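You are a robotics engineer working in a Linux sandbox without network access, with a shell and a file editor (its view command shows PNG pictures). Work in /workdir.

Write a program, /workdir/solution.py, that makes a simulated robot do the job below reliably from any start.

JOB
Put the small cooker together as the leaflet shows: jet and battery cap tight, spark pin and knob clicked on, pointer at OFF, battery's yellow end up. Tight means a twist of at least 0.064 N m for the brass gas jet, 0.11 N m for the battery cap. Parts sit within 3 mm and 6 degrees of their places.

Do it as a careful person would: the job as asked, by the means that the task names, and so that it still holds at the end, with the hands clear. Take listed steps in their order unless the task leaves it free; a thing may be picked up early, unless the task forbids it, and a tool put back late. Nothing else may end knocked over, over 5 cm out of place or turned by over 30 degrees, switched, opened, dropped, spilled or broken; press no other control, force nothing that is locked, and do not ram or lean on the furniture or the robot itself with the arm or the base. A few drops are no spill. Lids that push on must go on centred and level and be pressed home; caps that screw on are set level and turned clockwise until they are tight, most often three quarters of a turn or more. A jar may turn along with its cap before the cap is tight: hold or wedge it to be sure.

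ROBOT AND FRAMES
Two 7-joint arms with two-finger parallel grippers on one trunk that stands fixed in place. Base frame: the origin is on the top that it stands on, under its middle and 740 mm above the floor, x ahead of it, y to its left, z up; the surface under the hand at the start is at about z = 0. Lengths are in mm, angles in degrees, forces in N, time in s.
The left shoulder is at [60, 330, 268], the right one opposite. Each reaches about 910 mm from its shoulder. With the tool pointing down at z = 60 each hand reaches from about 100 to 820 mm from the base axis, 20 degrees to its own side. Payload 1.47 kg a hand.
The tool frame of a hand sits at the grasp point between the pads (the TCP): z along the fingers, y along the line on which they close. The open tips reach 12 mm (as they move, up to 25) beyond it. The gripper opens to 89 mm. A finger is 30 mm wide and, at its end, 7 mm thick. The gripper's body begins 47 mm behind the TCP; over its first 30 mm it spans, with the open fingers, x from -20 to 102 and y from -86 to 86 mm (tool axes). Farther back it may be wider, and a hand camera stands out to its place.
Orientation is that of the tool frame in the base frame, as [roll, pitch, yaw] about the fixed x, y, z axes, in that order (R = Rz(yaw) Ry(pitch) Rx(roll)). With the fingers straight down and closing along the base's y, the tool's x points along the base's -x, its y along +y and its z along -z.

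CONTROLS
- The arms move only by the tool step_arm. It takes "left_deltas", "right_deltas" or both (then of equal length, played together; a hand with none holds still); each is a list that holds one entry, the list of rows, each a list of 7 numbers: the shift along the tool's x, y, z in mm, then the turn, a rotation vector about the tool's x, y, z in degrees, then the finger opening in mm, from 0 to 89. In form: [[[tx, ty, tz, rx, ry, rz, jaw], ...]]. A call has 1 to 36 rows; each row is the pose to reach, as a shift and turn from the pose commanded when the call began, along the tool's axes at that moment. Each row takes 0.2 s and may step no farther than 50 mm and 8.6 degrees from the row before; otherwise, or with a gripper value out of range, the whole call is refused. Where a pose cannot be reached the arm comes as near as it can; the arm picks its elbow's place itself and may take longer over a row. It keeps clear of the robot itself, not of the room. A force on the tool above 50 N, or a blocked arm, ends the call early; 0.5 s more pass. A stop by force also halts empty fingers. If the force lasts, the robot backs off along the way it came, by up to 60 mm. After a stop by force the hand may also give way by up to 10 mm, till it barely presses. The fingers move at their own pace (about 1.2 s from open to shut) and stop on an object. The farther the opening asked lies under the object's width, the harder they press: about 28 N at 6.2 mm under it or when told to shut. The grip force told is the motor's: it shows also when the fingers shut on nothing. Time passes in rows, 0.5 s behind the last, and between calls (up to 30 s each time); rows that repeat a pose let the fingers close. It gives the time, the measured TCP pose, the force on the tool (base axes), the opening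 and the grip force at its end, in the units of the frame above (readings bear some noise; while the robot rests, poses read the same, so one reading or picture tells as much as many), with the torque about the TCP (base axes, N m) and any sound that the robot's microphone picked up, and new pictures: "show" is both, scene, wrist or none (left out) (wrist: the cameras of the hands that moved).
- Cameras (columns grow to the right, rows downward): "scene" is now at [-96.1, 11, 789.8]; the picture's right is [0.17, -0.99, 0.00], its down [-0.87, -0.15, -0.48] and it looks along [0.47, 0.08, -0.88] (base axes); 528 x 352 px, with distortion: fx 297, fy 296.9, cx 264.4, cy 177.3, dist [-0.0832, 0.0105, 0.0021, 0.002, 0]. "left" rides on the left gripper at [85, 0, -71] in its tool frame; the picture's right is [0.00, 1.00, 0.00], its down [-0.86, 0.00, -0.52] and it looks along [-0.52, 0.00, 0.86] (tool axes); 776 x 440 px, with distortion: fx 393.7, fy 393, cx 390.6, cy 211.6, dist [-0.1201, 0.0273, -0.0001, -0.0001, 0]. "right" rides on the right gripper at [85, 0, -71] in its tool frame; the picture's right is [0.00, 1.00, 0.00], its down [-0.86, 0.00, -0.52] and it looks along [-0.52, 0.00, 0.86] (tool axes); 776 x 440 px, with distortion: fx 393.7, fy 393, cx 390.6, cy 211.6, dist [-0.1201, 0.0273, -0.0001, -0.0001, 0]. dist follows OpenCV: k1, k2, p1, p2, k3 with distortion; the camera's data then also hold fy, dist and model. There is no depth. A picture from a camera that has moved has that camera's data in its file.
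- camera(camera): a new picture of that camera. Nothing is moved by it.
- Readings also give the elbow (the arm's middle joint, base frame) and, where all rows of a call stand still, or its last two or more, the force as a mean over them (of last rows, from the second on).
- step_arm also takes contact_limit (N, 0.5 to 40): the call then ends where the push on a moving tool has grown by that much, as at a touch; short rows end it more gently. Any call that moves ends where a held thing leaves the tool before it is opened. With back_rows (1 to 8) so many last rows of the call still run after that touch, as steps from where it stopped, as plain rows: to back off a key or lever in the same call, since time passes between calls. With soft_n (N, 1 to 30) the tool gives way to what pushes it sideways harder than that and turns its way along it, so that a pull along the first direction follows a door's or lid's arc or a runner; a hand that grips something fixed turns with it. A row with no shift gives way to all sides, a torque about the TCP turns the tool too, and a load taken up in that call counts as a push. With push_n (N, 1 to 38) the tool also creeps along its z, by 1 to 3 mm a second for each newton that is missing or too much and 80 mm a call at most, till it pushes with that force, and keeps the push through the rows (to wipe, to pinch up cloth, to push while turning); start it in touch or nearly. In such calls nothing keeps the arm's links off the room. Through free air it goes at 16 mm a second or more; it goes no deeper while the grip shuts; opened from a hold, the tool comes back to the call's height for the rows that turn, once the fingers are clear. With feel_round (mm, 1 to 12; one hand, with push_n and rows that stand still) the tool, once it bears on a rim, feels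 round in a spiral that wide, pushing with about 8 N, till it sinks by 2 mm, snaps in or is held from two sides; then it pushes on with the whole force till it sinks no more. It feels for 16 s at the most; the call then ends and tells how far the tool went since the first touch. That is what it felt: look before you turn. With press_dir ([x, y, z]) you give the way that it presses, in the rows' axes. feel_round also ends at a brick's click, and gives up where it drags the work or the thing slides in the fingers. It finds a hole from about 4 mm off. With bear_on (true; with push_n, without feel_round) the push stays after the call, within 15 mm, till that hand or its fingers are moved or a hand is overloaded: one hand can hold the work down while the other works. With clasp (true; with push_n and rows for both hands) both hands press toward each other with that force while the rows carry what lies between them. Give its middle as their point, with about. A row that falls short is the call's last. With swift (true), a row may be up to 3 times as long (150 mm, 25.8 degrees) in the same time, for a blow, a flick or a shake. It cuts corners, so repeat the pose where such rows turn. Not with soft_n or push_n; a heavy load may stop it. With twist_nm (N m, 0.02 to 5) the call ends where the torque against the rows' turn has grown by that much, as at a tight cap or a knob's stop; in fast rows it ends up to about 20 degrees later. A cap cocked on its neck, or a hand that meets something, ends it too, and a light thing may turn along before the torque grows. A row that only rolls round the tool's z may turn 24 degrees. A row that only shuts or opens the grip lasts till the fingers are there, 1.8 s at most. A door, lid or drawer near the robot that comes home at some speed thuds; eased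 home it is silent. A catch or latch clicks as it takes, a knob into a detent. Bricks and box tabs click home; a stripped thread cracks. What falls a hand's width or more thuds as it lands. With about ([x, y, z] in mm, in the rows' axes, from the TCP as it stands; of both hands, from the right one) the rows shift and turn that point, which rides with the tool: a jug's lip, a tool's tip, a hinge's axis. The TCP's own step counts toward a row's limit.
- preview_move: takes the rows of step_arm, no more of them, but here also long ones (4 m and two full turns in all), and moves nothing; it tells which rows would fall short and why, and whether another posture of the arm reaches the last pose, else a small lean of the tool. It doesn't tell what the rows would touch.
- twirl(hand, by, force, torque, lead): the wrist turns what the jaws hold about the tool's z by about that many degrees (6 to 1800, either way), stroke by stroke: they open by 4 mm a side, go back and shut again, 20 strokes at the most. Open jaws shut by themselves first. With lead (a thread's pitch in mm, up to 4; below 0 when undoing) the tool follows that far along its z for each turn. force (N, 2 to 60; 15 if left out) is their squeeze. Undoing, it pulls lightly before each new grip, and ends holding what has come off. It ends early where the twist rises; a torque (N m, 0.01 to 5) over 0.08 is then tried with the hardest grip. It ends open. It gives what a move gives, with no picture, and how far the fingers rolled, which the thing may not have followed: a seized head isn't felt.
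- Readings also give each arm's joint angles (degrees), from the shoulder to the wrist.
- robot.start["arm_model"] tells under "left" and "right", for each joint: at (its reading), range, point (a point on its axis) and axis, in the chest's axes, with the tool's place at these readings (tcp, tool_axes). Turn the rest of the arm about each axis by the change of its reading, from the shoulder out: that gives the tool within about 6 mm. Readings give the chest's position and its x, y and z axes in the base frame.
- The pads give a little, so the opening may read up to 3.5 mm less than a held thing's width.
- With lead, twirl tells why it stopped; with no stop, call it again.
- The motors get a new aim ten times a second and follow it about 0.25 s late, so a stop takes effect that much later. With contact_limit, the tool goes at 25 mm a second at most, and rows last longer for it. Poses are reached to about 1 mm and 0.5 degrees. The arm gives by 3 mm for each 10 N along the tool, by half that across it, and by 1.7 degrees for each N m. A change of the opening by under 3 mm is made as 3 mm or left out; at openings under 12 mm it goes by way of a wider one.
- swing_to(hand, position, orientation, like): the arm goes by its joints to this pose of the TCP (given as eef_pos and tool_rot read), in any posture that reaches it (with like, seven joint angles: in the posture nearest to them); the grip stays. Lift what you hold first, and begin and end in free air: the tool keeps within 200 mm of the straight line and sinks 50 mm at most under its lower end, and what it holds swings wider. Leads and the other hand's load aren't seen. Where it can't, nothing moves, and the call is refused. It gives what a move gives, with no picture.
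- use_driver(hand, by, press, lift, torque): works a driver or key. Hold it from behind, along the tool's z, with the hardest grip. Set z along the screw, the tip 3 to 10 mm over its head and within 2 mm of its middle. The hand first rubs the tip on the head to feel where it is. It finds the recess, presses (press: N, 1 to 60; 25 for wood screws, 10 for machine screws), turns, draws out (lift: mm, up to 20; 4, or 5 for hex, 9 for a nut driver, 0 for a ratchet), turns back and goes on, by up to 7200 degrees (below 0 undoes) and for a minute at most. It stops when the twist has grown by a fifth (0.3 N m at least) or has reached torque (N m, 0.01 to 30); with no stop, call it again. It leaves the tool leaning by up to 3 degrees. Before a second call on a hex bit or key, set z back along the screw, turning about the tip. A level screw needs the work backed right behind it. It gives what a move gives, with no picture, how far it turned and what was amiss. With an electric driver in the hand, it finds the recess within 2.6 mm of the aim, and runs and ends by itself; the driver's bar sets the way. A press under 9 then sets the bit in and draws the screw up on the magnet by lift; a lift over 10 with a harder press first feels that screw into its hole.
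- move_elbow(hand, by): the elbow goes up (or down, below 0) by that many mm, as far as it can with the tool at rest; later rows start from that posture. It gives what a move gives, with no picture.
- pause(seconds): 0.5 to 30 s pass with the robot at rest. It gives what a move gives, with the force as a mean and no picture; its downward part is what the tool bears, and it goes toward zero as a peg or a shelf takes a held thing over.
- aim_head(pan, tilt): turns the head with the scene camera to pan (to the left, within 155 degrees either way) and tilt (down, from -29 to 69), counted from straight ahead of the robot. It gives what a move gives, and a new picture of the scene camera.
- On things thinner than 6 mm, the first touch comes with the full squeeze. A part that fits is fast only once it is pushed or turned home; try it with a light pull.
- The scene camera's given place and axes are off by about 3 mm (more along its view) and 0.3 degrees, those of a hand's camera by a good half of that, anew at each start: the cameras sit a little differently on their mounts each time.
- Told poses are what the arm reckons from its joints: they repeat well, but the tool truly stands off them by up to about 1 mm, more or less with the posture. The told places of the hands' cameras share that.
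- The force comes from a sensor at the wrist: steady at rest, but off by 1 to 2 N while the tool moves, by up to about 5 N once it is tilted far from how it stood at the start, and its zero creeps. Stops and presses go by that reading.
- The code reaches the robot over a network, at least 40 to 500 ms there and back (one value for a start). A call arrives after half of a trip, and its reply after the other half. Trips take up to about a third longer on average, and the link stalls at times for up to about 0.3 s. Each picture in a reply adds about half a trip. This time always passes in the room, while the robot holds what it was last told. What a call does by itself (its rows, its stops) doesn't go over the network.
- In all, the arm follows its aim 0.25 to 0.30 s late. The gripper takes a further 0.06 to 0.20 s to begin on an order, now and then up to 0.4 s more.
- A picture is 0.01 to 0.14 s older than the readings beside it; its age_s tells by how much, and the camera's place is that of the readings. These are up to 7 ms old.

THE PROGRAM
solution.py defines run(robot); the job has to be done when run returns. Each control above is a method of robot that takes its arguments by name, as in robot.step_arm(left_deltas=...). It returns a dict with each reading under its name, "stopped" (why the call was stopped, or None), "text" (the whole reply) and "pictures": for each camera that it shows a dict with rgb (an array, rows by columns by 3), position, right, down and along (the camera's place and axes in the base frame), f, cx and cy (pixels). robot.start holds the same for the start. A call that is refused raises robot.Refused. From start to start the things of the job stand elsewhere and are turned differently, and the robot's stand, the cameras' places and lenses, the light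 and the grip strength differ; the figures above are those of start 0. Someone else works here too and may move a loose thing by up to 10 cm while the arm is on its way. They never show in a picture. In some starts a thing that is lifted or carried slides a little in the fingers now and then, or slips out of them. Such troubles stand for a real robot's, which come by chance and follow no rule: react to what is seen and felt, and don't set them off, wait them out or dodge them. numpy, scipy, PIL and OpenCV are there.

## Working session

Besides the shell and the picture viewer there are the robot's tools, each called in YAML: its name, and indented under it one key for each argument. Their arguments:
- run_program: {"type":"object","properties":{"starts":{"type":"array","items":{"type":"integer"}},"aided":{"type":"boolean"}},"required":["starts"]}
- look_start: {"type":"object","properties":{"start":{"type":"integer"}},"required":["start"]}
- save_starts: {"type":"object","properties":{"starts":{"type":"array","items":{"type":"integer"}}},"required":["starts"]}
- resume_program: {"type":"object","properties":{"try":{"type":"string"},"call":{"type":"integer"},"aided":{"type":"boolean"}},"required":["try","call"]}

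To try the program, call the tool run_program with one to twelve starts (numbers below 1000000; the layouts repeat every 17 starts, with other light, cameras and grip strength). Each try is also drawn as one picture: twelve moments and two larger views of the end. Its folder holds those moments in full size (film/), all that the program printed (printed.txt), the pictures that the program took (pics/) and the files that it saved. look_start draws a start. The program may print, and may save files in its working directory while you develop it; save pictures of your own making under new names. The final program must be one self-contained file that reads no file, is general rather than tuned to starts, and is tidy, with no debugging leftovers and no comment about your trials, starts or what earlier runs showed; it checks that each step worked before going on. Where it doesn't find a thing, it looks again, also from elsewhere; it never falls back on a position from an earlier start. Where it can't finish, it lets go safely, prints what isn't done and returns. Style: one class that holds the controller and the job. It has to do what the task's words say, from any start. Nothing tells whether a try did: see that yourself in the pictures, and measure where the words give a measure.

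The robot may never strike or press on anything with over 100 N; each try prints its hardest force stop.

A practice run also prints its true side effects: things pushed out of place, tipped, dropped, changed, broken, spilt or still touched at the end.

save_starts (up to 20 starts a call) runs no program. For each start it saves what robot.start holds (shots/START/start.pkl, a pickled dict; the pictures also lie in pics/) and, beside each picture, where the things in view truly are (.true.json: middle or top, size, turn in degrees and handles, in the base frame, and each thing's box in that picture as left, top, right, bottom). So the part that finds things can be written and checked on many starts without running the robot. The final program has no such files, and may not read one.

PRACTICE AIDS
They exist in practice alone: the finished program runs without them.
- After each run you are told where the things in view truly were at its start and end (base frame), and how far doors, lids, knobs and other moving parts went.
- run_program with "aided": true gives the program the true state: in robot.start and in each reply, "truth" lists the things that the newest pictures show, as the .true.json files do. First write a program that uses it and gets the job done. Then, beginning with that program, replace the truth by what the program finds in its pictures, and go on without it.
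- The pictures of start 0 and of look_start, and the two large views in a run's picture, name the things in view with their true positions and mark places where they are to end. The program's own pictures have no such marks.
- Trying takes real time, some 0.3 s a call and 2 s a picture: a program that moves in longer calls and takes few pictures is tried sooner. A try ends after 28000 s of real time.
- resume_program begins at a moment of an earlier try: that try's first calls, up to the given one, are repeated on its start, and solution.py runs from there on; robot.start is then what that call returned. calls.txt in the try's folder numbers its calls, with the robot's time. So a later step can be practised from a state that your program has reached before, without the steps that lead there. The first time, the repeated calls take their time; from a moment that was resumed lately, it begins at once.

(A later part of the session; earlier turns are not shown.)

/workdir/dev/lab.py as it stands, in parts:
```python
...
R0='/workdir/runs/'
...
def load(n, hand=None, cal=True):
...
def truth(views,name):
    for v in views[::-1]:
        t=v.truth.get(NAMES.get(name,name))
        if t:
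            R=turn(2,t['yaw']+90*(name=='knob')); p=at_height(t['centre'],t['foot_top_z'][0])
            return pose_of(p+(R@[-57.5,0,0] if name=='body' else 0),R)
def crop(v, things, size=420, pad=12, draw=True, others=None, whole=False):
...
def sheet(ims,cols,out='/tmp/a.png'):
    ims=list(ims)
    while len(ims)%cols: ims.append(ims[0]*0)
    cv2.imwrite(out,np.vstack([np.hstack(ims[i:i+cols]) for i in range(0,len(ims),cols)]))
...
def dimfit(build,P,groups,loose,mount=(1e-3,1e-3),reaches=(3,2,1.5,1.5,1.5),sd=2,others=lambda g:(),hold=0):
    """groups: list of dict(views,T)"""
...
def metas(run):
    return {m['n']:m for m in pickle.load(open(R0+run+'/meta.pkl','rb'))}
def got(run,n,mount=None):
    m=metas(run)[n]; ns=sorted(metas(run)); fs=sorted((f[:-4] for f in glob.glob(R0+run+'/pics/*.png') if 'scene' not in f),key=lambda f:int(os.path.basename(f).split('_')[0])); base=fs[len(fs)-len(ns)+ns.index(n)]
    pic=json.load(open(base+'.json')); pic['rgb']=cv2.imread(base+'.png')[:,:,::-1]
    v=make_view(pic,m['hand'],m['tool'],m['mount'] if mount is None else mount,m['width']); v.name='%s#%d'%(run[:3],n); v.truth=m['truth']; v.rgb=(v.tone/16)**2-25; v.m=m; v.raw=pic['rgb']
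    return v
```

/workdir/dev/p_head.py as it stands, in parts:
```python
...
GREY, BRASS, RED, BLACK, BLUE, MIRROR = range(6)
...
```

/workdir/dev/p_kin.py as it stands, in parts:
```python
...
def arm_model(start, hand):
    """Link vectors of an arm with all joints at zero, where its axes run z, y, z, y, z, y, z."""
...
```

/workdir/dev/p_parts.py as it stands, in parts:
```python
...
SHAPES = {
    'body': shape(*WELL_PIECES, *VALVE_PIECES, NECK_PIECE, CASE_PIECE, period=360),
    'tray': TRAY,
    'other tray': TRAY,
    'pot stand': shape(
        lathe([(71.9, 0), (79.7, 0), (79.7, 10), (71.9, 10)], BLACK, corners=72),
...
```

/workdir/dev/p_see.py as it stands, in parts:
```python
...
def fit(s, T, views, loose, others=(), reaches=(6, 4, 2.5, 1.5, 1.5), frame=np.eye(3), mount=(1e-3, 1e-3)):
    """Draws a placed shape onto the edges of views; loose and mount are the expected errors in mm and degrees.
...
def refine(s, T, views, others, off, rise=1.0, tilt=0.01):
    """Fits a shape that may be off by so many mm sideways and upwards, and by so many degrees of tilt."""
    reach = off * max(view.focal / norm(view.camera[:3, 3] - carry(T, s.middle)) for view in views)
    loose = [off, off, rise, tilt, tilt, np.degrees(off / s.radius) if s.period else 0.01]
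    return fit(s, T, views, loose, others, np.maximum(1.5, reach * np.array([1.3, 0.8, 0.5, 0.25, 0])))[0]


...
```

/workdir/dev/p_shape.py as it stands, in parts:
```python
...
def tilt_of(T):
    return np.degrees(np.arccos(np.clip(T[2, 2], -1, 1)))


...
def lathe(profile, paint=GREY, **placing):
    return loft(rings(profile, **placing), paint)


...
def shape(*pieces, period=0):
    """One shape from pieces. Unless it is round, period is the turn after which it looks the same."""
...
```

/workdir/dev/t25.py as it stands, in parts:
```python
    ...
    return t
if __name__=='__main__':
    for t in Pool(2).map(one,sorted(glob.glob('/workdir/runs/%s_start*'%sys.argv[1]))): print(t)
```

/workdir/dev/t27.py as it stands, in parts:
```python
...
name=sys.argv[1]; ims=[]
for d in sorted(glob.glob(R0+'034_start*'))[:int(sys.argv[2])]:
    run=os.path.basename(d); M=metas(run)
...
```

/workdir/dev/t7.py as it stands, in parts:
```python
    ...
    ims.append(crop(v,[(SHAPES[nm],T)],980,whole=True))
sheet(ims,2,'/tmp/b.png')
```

View /tmp/a.png

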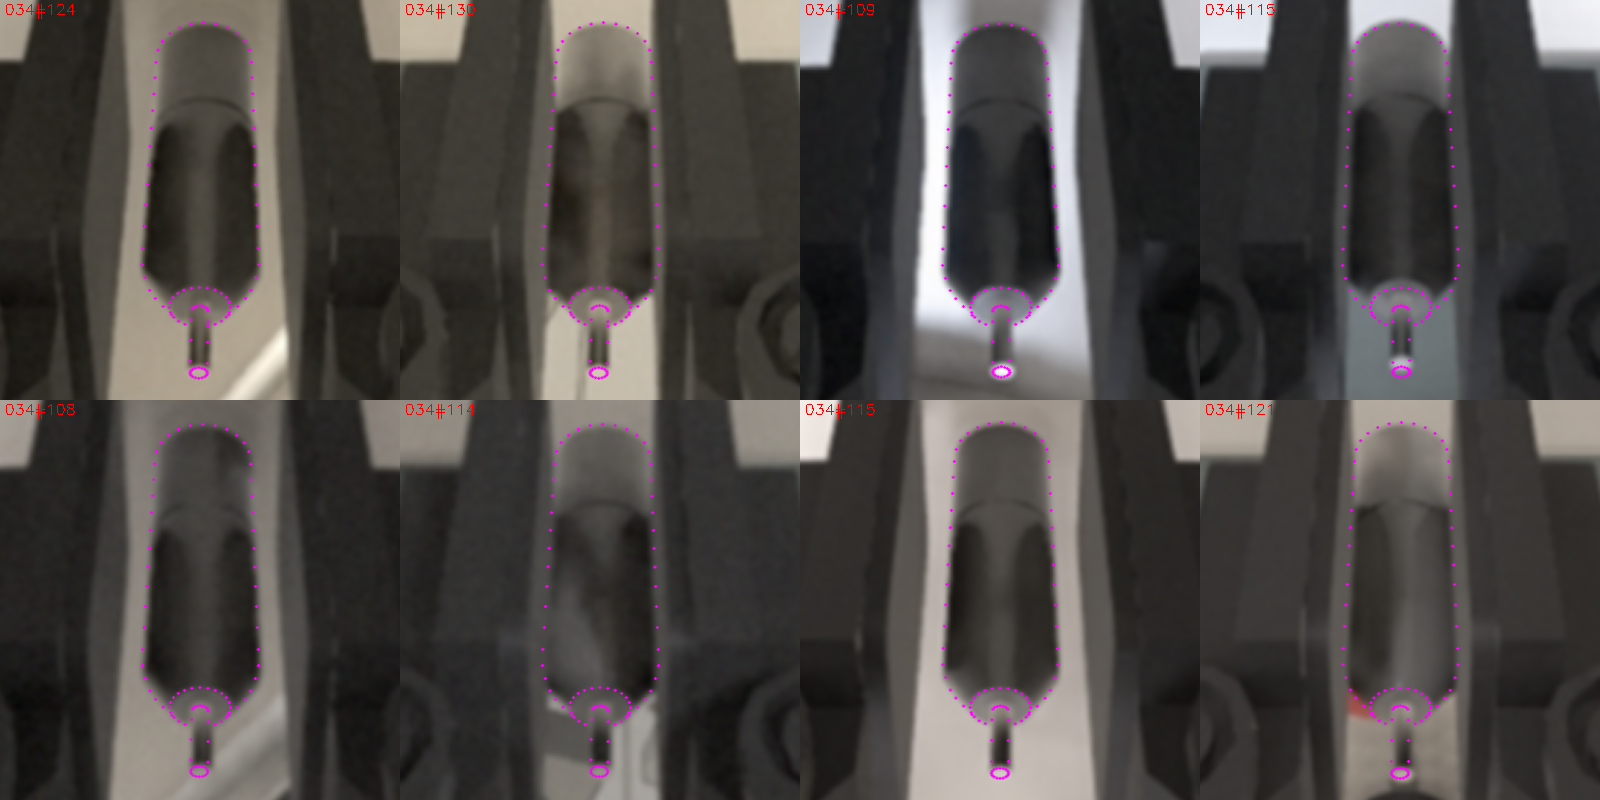

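```bash
cd /workdir/dev; cat > t28.py <<'E'
from lab import *
name=sys.argv[1]; s=SHAPES[name]; out=[]
for d in sorted(glob.glob(R0+'034_start*')):
    run=os.path.basename(d); M=metas(run)
    ref=[n for n,m in M.items() if m['cur']==name and 'ref' in m]
    if not ref: continue
    ns=sorted(M); k=ns.index(ref[-1]); row=[]
    for n in ns[k-2:k+3]:
        v=got(run,n); T=truth([v],name)
        if T is None: row.append([np.nan]*2); continue
        if 'held' in v.m: 
            P=v.tool@M[ref[-1]]['ref']; v=SimpleNamespace(**vars(v)|{'inside':v.free})
            F=fit(s,P,[v],[2,2,0.05,.01,.01,.01],frame=v.tool[:3,:3],reaches=(2.5,1.5,1.5))[0]
            row.append([((P-T)[:3,3]@v.tool[:3,:3])[0],((F-T)[:3,3]@v.tool[:3,:3])[0]])
        else:
            P=T.copy(); P[2,3]=round(T[2,3]/4)*4; F=refine(s,P,[v],[],2,0.02); row.append([((F-T)[:3,3]@v.tool[:3,:3])[0]])
    try: r=np.concatenate(row); print(run[-7:],r,M[ref[-1]]['ref'][:3,3]); out.append(r)
    except: pass
print(np.nanmean([o for o in out if len(o)==7],0))
E
python3 t28.py "spark pin"; python3 t28.py "flame ring"; python3 t28.py "battery cap" | tail -1;  python3 t28.py "knob" | tail -1
```

```text
_start1 [ 0.04 -0.41 -0.53 -0.93 -1.01 -0.41 -0.39] [-12.11   0.    36.07]
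start10 [-0.64 -0.54 -0.92 -0.77  0.15 -1.13 -0.  ] [-11.68   0.    36.02]
start11 [ 0.03 -0.32 -0.72 -0.71 -0.98 -1.21 -1.54] [-12.02   0.    36.34]
start13 [ 0.38  0.26 -0.25 -0.79 -1.15 -0.81 -1.1 ] [-12.07   0.    35.98]
start14 [-0.46 -0.54 -0.73 -0.52 -0.38 -0.61 -0.25] [-11.33   0.    36.14]
start15 [-0.99 -1.05 -1.07 -1.23 -1.09 -0.99 -0.59] [-11.54   0.    35.97]
start16 [-0.78 -0.99 -1.23 -0.54 -0.64 -1.14 -1.09] [-11.91   0.    35.98]
start17 [ 0.07 -0.24 -0.96  0.01 -0.3   0.06 -0.25] [-11.57   0.    36.09]
start22 [-0.2  -0.48 -0.75 -0.26 -0.24 -0.9  -0.55] [-11.34   0.    36.13]
_start3 [ 0.43  0.81  0.51 -1.32 -1.12 -1.51 -1.37] [-12.06   0.    36.14]
_start6 [-1.36 -1.3  -1.7  -1.52 -1.6  -1.49 -1.56] [-11.79   0.    36.05]
_start8 [-0.07 -0.18 -0.86 -0.69 -1.08 -0.29 -0.6 ] [-11.74   0.    35.65]
[-0.29 -0.42 -0.77 -0.77 -0.79 -0.87 -0.77]
_start1 [-0.95 -0.16 -0.18  0.79  0.66  0.26  0.18] [-6.09  0.   30.41]
start10 [ 0.24  0.02 -0.03 -0.23 -0.21 -0.94 -0.93] [ 8.32  0.   31.31]
start11 [-1.44 -0.62 -0.58 -1.07 -0.75 -2.15 -1.8 ] [-0.09  0.   29.89]
start13 [ 0.58  0.87  0.54 -0.63 -1.01 -0.01 -0.31] [-6.78  0.   31.34]
start14 [-0.25 -0.13 -0.16  0.39 -0.02  0.46  0.12] [ 0.    0.   32.06]
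start15 [-0.1   0.07 -0.01 -0.08 -0.59 -0.04 -0.26] [-0.06  0.   31.53]
start16 [-0.38 -0.21 -0.12 -0.33 -0.16 -0.24 -0.1 ] [ 0.04  0.   31.97]
start17 [-0.98 -0.44 -0.11  1.08 -0.4   0.41 -1.02] [ 0.33  0.   31.24]
start22 [-0.49 -0.51 -0.47 -0.66 -1.18  0.27 -0.16] [-6.74  0.   31.42]
_start3 [-1.7  -1.3  -1.6  -0.45 -0.56 -0.29 -0.41] [ 0.03  0.   31.65]
_start8 [-0.57 -0.25  0.37 -0.    0.13 -0.53 -0.27] [ 9.08  0.   32.68]
[-0.55 -0.24 -0.21 -0.11 -0.37 -0.25 -0.45]
[-0.34 -0.44 -0.43 -0.46 -0.84 -0.39 -0.75]
[-0.29 -0.45 -0.85 -0.21 -0.42 -0.09 -0.33]
```

```bash
cd /workdir/dev; cat > t29.py <<'E'
from lab import *
def groups(name,runs=('034',)):
    G=[]
    for r in runs:
      for d in sorted(glob.glob(R0+r+'_start*')):
        run=os.path.basename(d); M=metas(run)
        ref=[n for n,m in M.items() if m['cur']==name and 'ref' in m]
        if not ref: continue
        ns=sorted(M); k=ns.index(ref[-1]); vs=[got(run,n) for n in ns[k-2:k+1]]; T=truth(vs,name)
        if T is None or T[2,3] not in (0,4) or tilt_of(vs[0].tool)<179: continue
        G.append(dict(views=vs,T=refine(SHAPES[name],T,vs,[],1.5,0.02)))
    return G
if __name__=='__main__':
    G=groups('spark pin')
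    b=lambda p:shape(lathe([(0,p.z0),(p.r,p.z0),(p.r,p.h1),(p.r2,p.h2),(p.r3,p.h3),(1.8,p.h4),(0,p.h4)],corners=24),lathe([(0,p.h4),(p.e,p.h4),(p.e,p.h5),(0,p.h5)],corners=16))
    P,s=dimfit(b,dict(z0=0,r=5.95,h1=31,r2=5.3,h2=33,r3=3,h3=36,h4=36.4,e=.8,h5=43),G,[1,1,.15,.01,.01,.01],sd=1)
    print(np.mean([((g['T']-truth(g['views'],'spark pin'))[:3,3]@g['views'][0].tool[:3,:3]) for g in G],0))
    sheet([crop(v,[(s,g['T'])],size=330,pad=8) for g in G[:4] for v in g['views']],6)
    G=groups('flame ring')
    b=lambda p:shape(lathe([(10.8,0),(p.r0,0),(p.r0,p.h0),(p.r,p.h0),(p.r,p.h1),(p.r2,p.h2),(p.r3,p.h3),(p.r4,p.h4),(p.ri,p.h5)],BRASS))
    P,s=dimfit(b,dict(r0=23,h0=7,r=28.9,h1=14.5,r2=27.9,h2=16.5,r3=26,h3=18.2,r4=23,h4=19,ri=10.8,h5=19.3),G,[1,1,.15,.01,.01,.01],sd=1)
    sheet([crop(v,[(s,g['T'])],size=400,pad=8) for g in G[:2] for v in g['views']],3,'/tmp/b.png')
E
python3 t29.py
```

```text
z0=0.23(0.22) r=5.79(0.02) h1=31.79(0.19) r2=5.05(0.56) h2=32.85(0.81) r3=3.00(0.03) h3=35.91(0.16) h4=35.90(0.18) e=0.93(0.02) h5=42.95(0.16)
[-0.24  0.    0.  ]
r0=23.00(1.00) h0=6.94(0.10) r=28.98(0.03) h1=14.80(0.09) r2=28.19(0.30) h2=15.69(0.29) r3=25.53(0.75) h3=17.86(0.57) r4=23.00(1.00) h4=19.00(1.00) ri=10.82(0.02) h5=18.99(0.09)
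```

View /tmp/a.png

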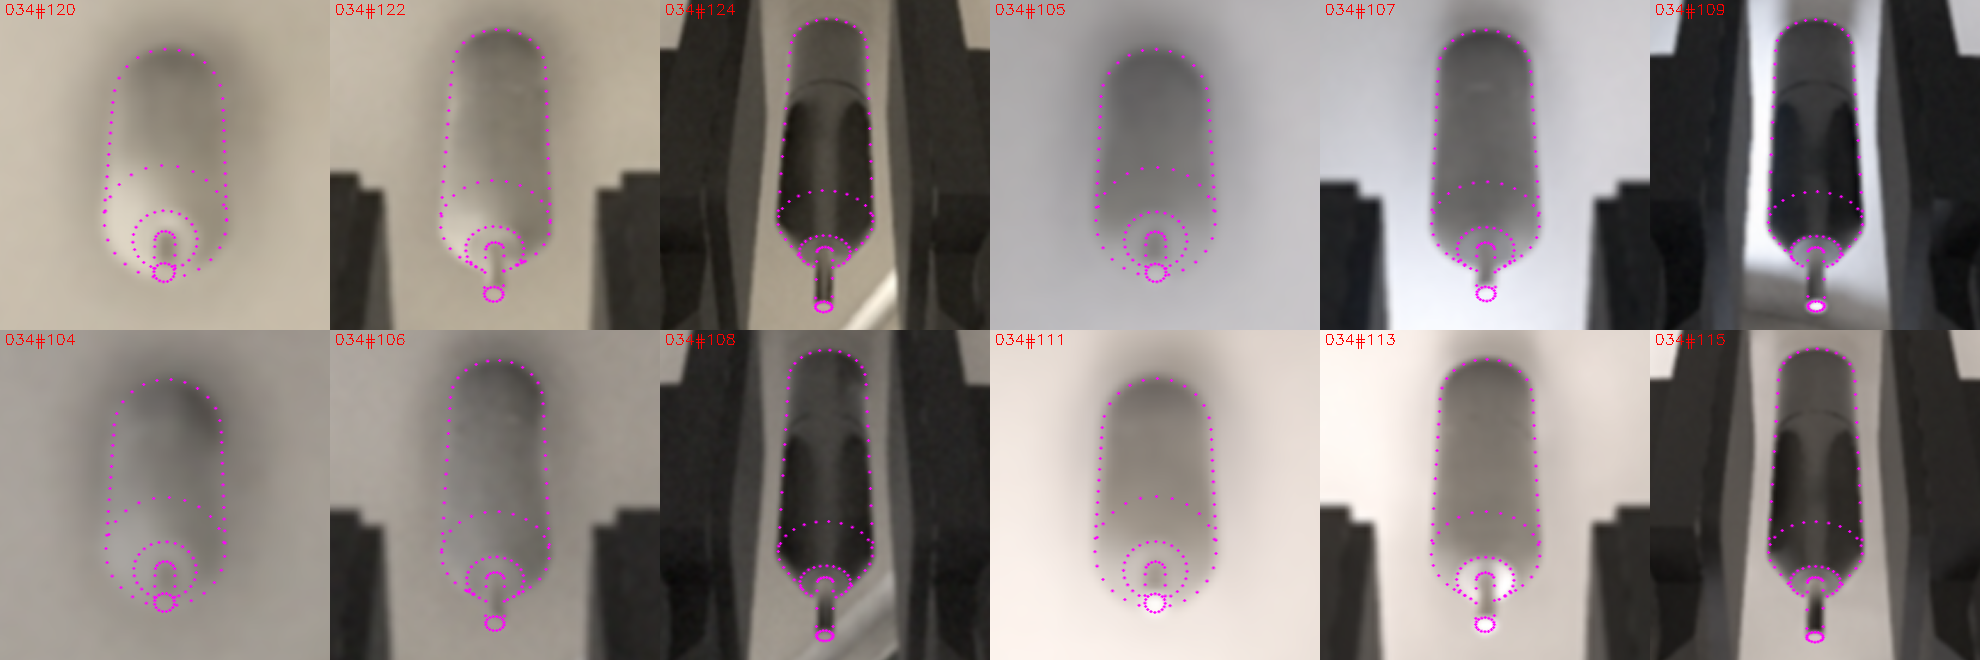

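View /tmp/b.png

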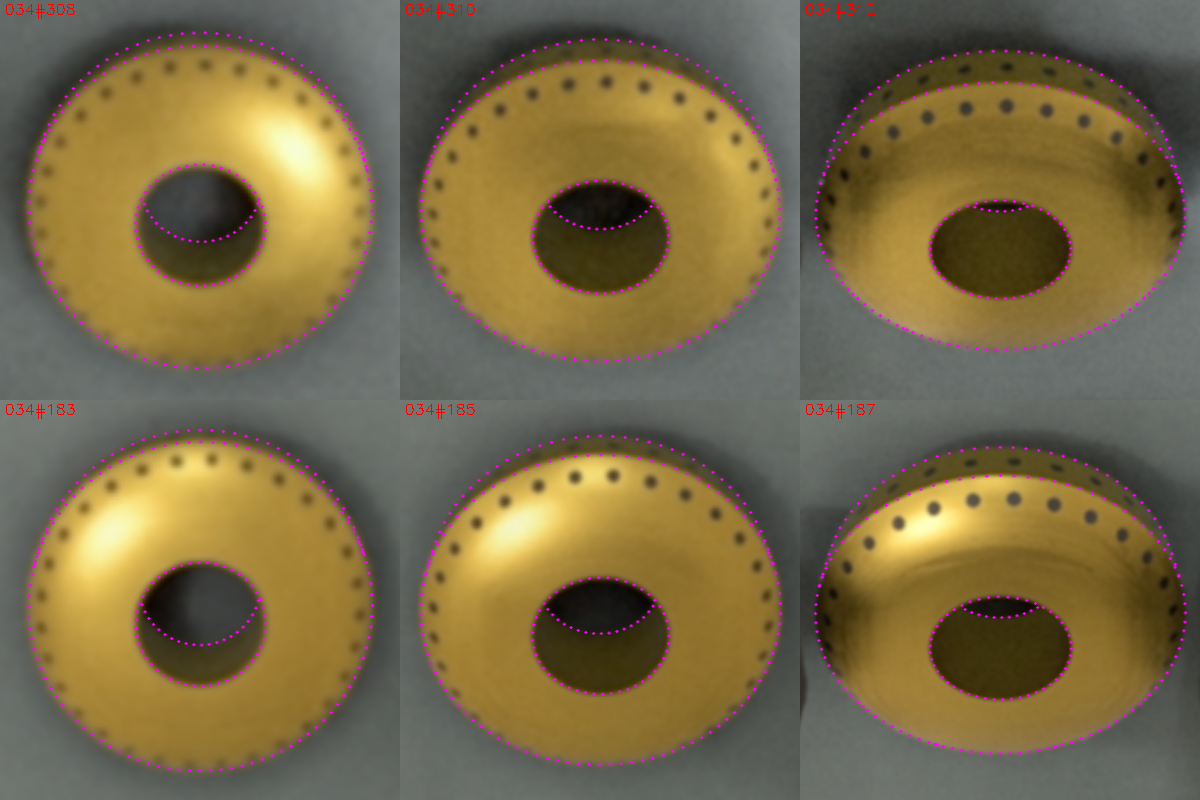

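```bash
cd /workdir/dev; cat > t30.py <<'E'
from t29 import *
G=groups('flame ring')
b=lambda p:shape(lathe([(p.rb,p.zb),(20,p.zb),(20,0),(23,0),(23,p.h0),(p.r,p.h0),(p.r,p.h1),(p.r3,p.h3),(p.r4,p.h5),(p.ri,p.h5)],BRASS))
P,s=dimfit(b,dict(rb=10.8,zb=6,h0=7,r=28.9,h1=15,r3=25.5,h3=17.9,r4=21,ri=10.8,h5=19),G,[1,1,.15,.01,.01,.01],sd=1,reaches=(5,3,2,1.5,1.5,1.5))
ims=[crop(v,[(s,g['T'])],size=400,pad=8) for g in G[:1] for v in g['views']]
for name,b,P in (('battery cap',lambda p:shape(lathe([(0,0),(p.r,0),(p.r,p.h1),(p.r2,p.h2),(p.r3,p.h3),(0,p.h)],BLACK)),dict(r=16.7,h1=19,r2=16,h2=23.4,r3=13,h3=24.6,h=25)),
  ('drip ring',lambda p:shape(lathe([(p.a,0),(p.d,0),(p.d,p.h),(p.c,p.h),(p.c,p.f),(p.b,p.f),(p.b,p.g),(p.a,p.g)],corners=72)),dict(a=48.8,b=50.6,c=68.5,d=70,h=11.7,g=11.7,f=1.6))):
    G=groups(name,('033','034')); P,s=dimfit(b,P,G,[1,1,.15,.01,.01,.01],sd=1)
    print(len(G),np.mean([((g['T']-truth(g['views'],name))[:3,3]@g['views'][0].tool[:3,:3]) for g in G],0))
    ims+=[crop(v,[(s,g['T'])],size=400,pad=8) for g in G[:1] for v in g['views']]
sheet(ims,3)
E
python3 t30.py
```

```text
rb=9.42(0.26) zb=3.70(0.60) h0=7.31(0.23) r=28.91(0.05) h1=15.15(0.21) r3=25.70(0.57) h3=17.97(0.48) r4=21.00(1.00) ri=10.80(0.02) h5=19.31(0.21)
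r=16.80(0.03) h1=18.60(0.34) r2=15.98(0.02) h2=23.37(0.09) r3=13.00(1.00) h3=24.60(1.00) h=25.00(1.00)
8 [-0.26  0.09 -0.04]
a=48.94(0.02) b=50.78(0.02) c=68.69(0.02) d=70.32(0.02) h=11.27(0.02) g=11.26(0.01) f=0.40(0.02)
20 [-0.46  0.27 -0.13]
```

View /tmp/a.png

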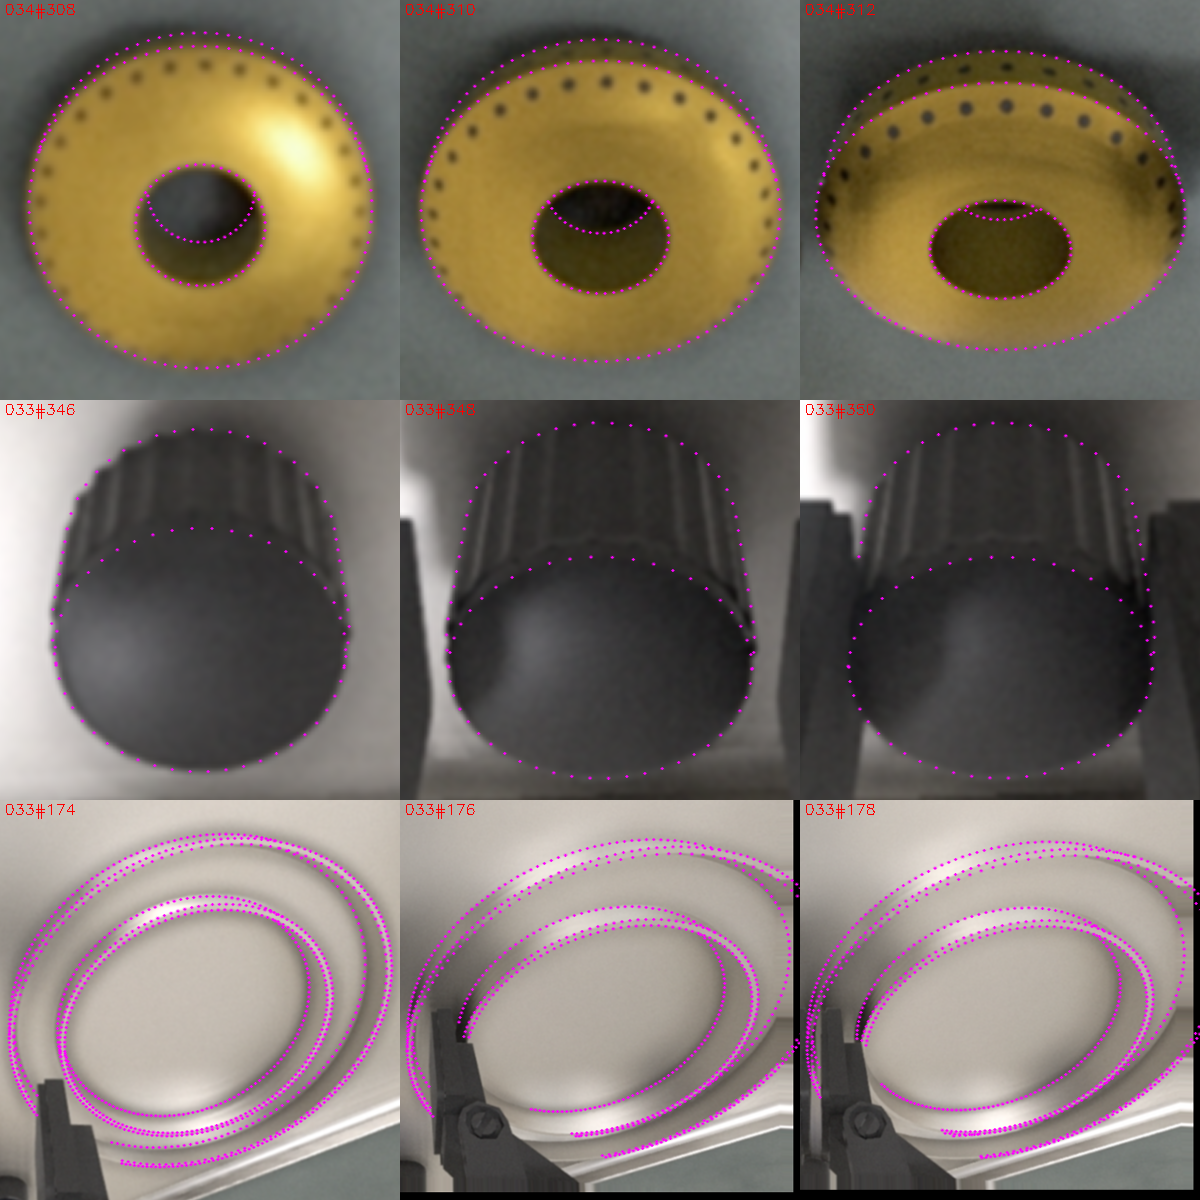

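```bash
cd /workdir/dev; python3 t21.py 034 | cut -c1-220; python3 - <<'E'
from lab import *
st=pickle.load(open('/workdir/shots/0/start.pkl','rb')); a=arm_model(st,'left'); print(a)
E
```

```text
0 start10 r (75, 3, 10, 126, 6, 39, 156) [93, 177, 178] ('tip', 'col') 151 ('hand', 'up') 341 fore 109 [-43, -28, -2, 131, -1, 76, -134]
0 start10 r (92, 5, -9, 124, 12, 42, 135) [100, 176, 170] ('tip', 'col') 154 ('hand', 'up') 344 fore 117 [-43, -28, -2, 131, -1, 76, -134]
0 start10 r (70, 3, 19, 127, -6, 39, -162) [77, 171, 171] ('tip', 'col') 155 ('hand', 'up') 340 fore 88 [-43, -28, -2, 131, -1, 76, -134]
0 start10 r (89, 7, -7, 120, 15, 47, 117) [99, 181, 174] ('wide', 'col') 145 ('hand', 'up') 348 fore 122 [-43, -28, -2, 131, -1, 76, -134]
0 start10 r (90, 9, 3, 116, -1, 55, -147) [35, 168, 169] ('wide', 'col') 153 ('hand', 'up') 350 fore 64 [-29, -40, -2, 139, -1, 81, 60]
0 start10 r (88, 9, 4, 116, -1, 55, -162) [44, 168, 169] ('wide', 'col') 160 ('hand', 'up') 350 fore 70 [-29, -40, -2, 139, -1, 81, 60]
0 start10 r (53, 12, 42, 116, -9, 56, -171) [33, 164, 167] ('wide', 'col') 164 ('hand', 'up') 350 fore 80 [-29, -40, -2, 139, -1, 81, 60]
0 start11 r (83, 11, -2, 110, 0, 59, 126) [140, 180, 189] ('wide', 'col') 162 ('hand', 'up') 351 fore 129 [-25, -28, -2, 131, -1, 76, -72]
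0 start11 r (84, 10, -3, 111, 1, 59, 141) [137, 176, 190] ('tip', 'col') 172 ('hand', 'up') 351 fore 128 [-25, -28, -2, 131, -1, 76, -72]
0 start11 r (86, 10, -4, 111, 1, 59, 156) [128, 177, 191] ('wide', 'col') 165 ('hand', 'up') 351 fore 122 [-25, -28, -2, 131, -1, 76, -72]
0 start11 r (83, 11, -1, 110, 0, 59, 111) [131, 181, 189] ('wide', 'col') 136 ('hand', 'up') 351 fore 124 [-25, -28, -2, 131, -1, 76, -72]
0 start11 r (70, 10, 13, 111, -3, 59, -171) [129, 177, 193] ('wide', 'col') 135 ('hand', 'up') 351 fore 128 [-25, -28, -2, 131, -1, 76, -72]
0 start11 r (72, 44, 20, 61, 166, -77, -30) [135, 178, 194] ('hand', 'up') 135 ('cam', 'up') 276 fore 142 [-25, -28, -2, 131, -1, 76, -72]
0 start13 r (63, 2, 31, 128, -8, 39, -156) [36, 167, 173] ('tip', 'col') 160 ('hand', 'up') 339 fore 60 [-32, -37, -2, 138, -1, 80, 101]
0 start13 r (103, 3, -8, 126, -10, 42, -138) [35, 167, 172] ('tip', 'col') 160 ('hand', 'up') 341 fore 50 [-32, -37, -2, 138, -1, 80, 101]
0 start13 r (63, 2, 26, 128, 4, 39, 162) [60, 167, 172] ('tip', 'col') 159 ('hand', 'up') 339 fore 88 [-32, -37, -2, 138, -1, 80, 101]
0 start13 r (89, 3, -1, 126, 10, 41, 141) [59, 171, 174] ('wide', 'col') 150 ('hand', 'up') 341 fore 91 [-32, -37, -2, 138, -1, 80, 101]
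0 start13 r (7, 24, 88, 127, -36, 45, -153) [52, 166, 171] ('tip', 'col') 159 ('hand', 'up') 340 cam 99 [-32, -37, -2, 138, -1, 80, 101]
0 start13 r (73, 6, 24, 122, -17, 46, -117) [31, 176, 174] ('wide', 'col') 143 ('hand', 'up') 346 fore 47 [-32, -37, -2, 138, -1, 80, 101]
0 _start3 r (95, 7, -18, 118, 14, 47, 129) [149, 188, 190] ('tip', 'col') 163 ('hand', 'up') 349 fore 144 [-26, -25, -4, 129, -2, 76, -120]
0 _start3 r (94, 9, -19, 114, 17, 52, 111) [156, 191, 196] ('tip', 'col') 165 ('hand', 'up') 351 fore 151 [-26, -25, -4, 129, -2, 76, -120]
0 _start3 r (76, 4, 4, 121, 7, 44, 150) [135, 184, 196] ('tip', 'col') 160 ('hand', 'up') 347 fore 137 [-26, -25, -4, 129, -2, 76, -120]
0 _start3 r (85, 12, -11, 109, 17, 57, 96) [161, 196, 196] ('tip', 'col') 163 ('hand', 'up') 351 fore 158 [-26, -25, -4, 129, -2, 76, -120]
0 _start3 r (104, 4, -23, 123, 5, 42, 168) [132, 180, 187] ('wide', 'col') 161 ('hand', 'up') 345 fore 125 [-26, -25, -4, 129, -2, 76, -120]
0 _start3 r (85, 16, -11, 104, 17, 62, 81) [157, 201, 188] ('wide', 'col') 142 ('hand', 'up') 351 fore 154 [-26, -25, -4, 129, -2, 76, -120]
0 _start3 r (84, 35, -14, 74, -161, -64, -54) [146, 188, 195] ('tip', 'col') 161 ('cam', 'up') 339 fore 147 [-26, -25, -4, 129, -2, 76, -120]

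1 start14 l (71, 28, 2, 88, -1, 64, 88) [239, -244, 174] ('wide', 'tip') 83 ('hand', 'up') 351 fore 178
1 _start1 l (76, 36, -4, 76, 2, 68, 72) [245, -279, 171] ('wide', 'tip') 101 ('hand', 'up') 351 fore 166
1 start22 r (62, 1, 4, 110, 0, 69, 0) [255, 109, 263] ('cam', 'cam') 112 ('hand', 'up') 351 fore 207
1 start22 r (59, 1, 7, 110, 0, 68, -120) [257, 113, 264] ('wide', 'cam') 130 ('hand', 'up') 351 fore 207
1 start13 r (71, 0, 12, 126, 3, 49, 56) [110, 139, 183] ('wide', 'col') 134 ('hand', 'up') 341 fore 119

1 start16 r (19, -30, -20, 151, 168, -57, 118) [226, -363, 181] ('cam', 'wide') 605 ('wide', 'col') 100 col 339
1 start10 r (-19, -22, 22, 140, -171, -61, -10) [265, -292, 211] ('up', 'up') 559 ('cam', 'col') 125 up 291
1 _start3 r (-19, -22, 21, 140, -171, -61, -9) [265, -295, 212] ('wide', 'col') 590 ('cam', 'col') 125 up 292
1 start13 r (48, -23, -28, 140, 168, -61, 28) [268, -292, 209] ('wide', 'up') 588 ('cam', 'col') 129 col 339
1 start11 l (46, -23, -27, 140, 169, -61, -10) [267, 292, 210] ('wide', 'wide') 575 ('cam', 'col') 140 col 339

1 start10 r (69, 3, 30, 126, -15, 45, -117) [12, 155, 171] ('wide', 'up') 169 ('hand', 'up') 341 fore 34
1 start13 r (62, -2, 24, 131, -7, 42, -136) [107, 138, 175] ('wide', 'col') 152 ('hand', 'up') 333 cam 91
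1 start10 l (80, -35, 4, 155, 0, 81, -7) [85, 139, 176] ('cam', 'col') 365 ('tip', 'col') 185 cam 112
1 start13 r (71, 0, 13, 125, 2, 51, 34) [103, 138, 187] ('wide', 'up') 149 ('hand', 'up') 343 fore 113
1 start13 r (73, -45, 0, 168, -6, 46, -157) [154, -64, 163] ('wide', 'col') 364 ('cam', 'col') 190 wide 115
namespace(sign=array([-1.,  1., -1.,  1., -1.,  1., -1.]), limits=array([[-175.,  175.],
       [-116.,  118.],
       [-175.,  175.],
       [  -3.,  181.],
       [-175.,  175.],
       [ -95.,  178.],
       [-175.,  175.]]), shoulder=array([ 59.8, 330. , 268.1]), upper=array([ 52.52,   0.  , 292.98]), fore=array([-77.53,  -0.  , 342.52]), hand=array([-75.85,   0.  , 246.85]), tool=array([[-1.,  0.,  0.],
       [-0., -1., -0.],
       [ 0., -0.,  1.]]))
```

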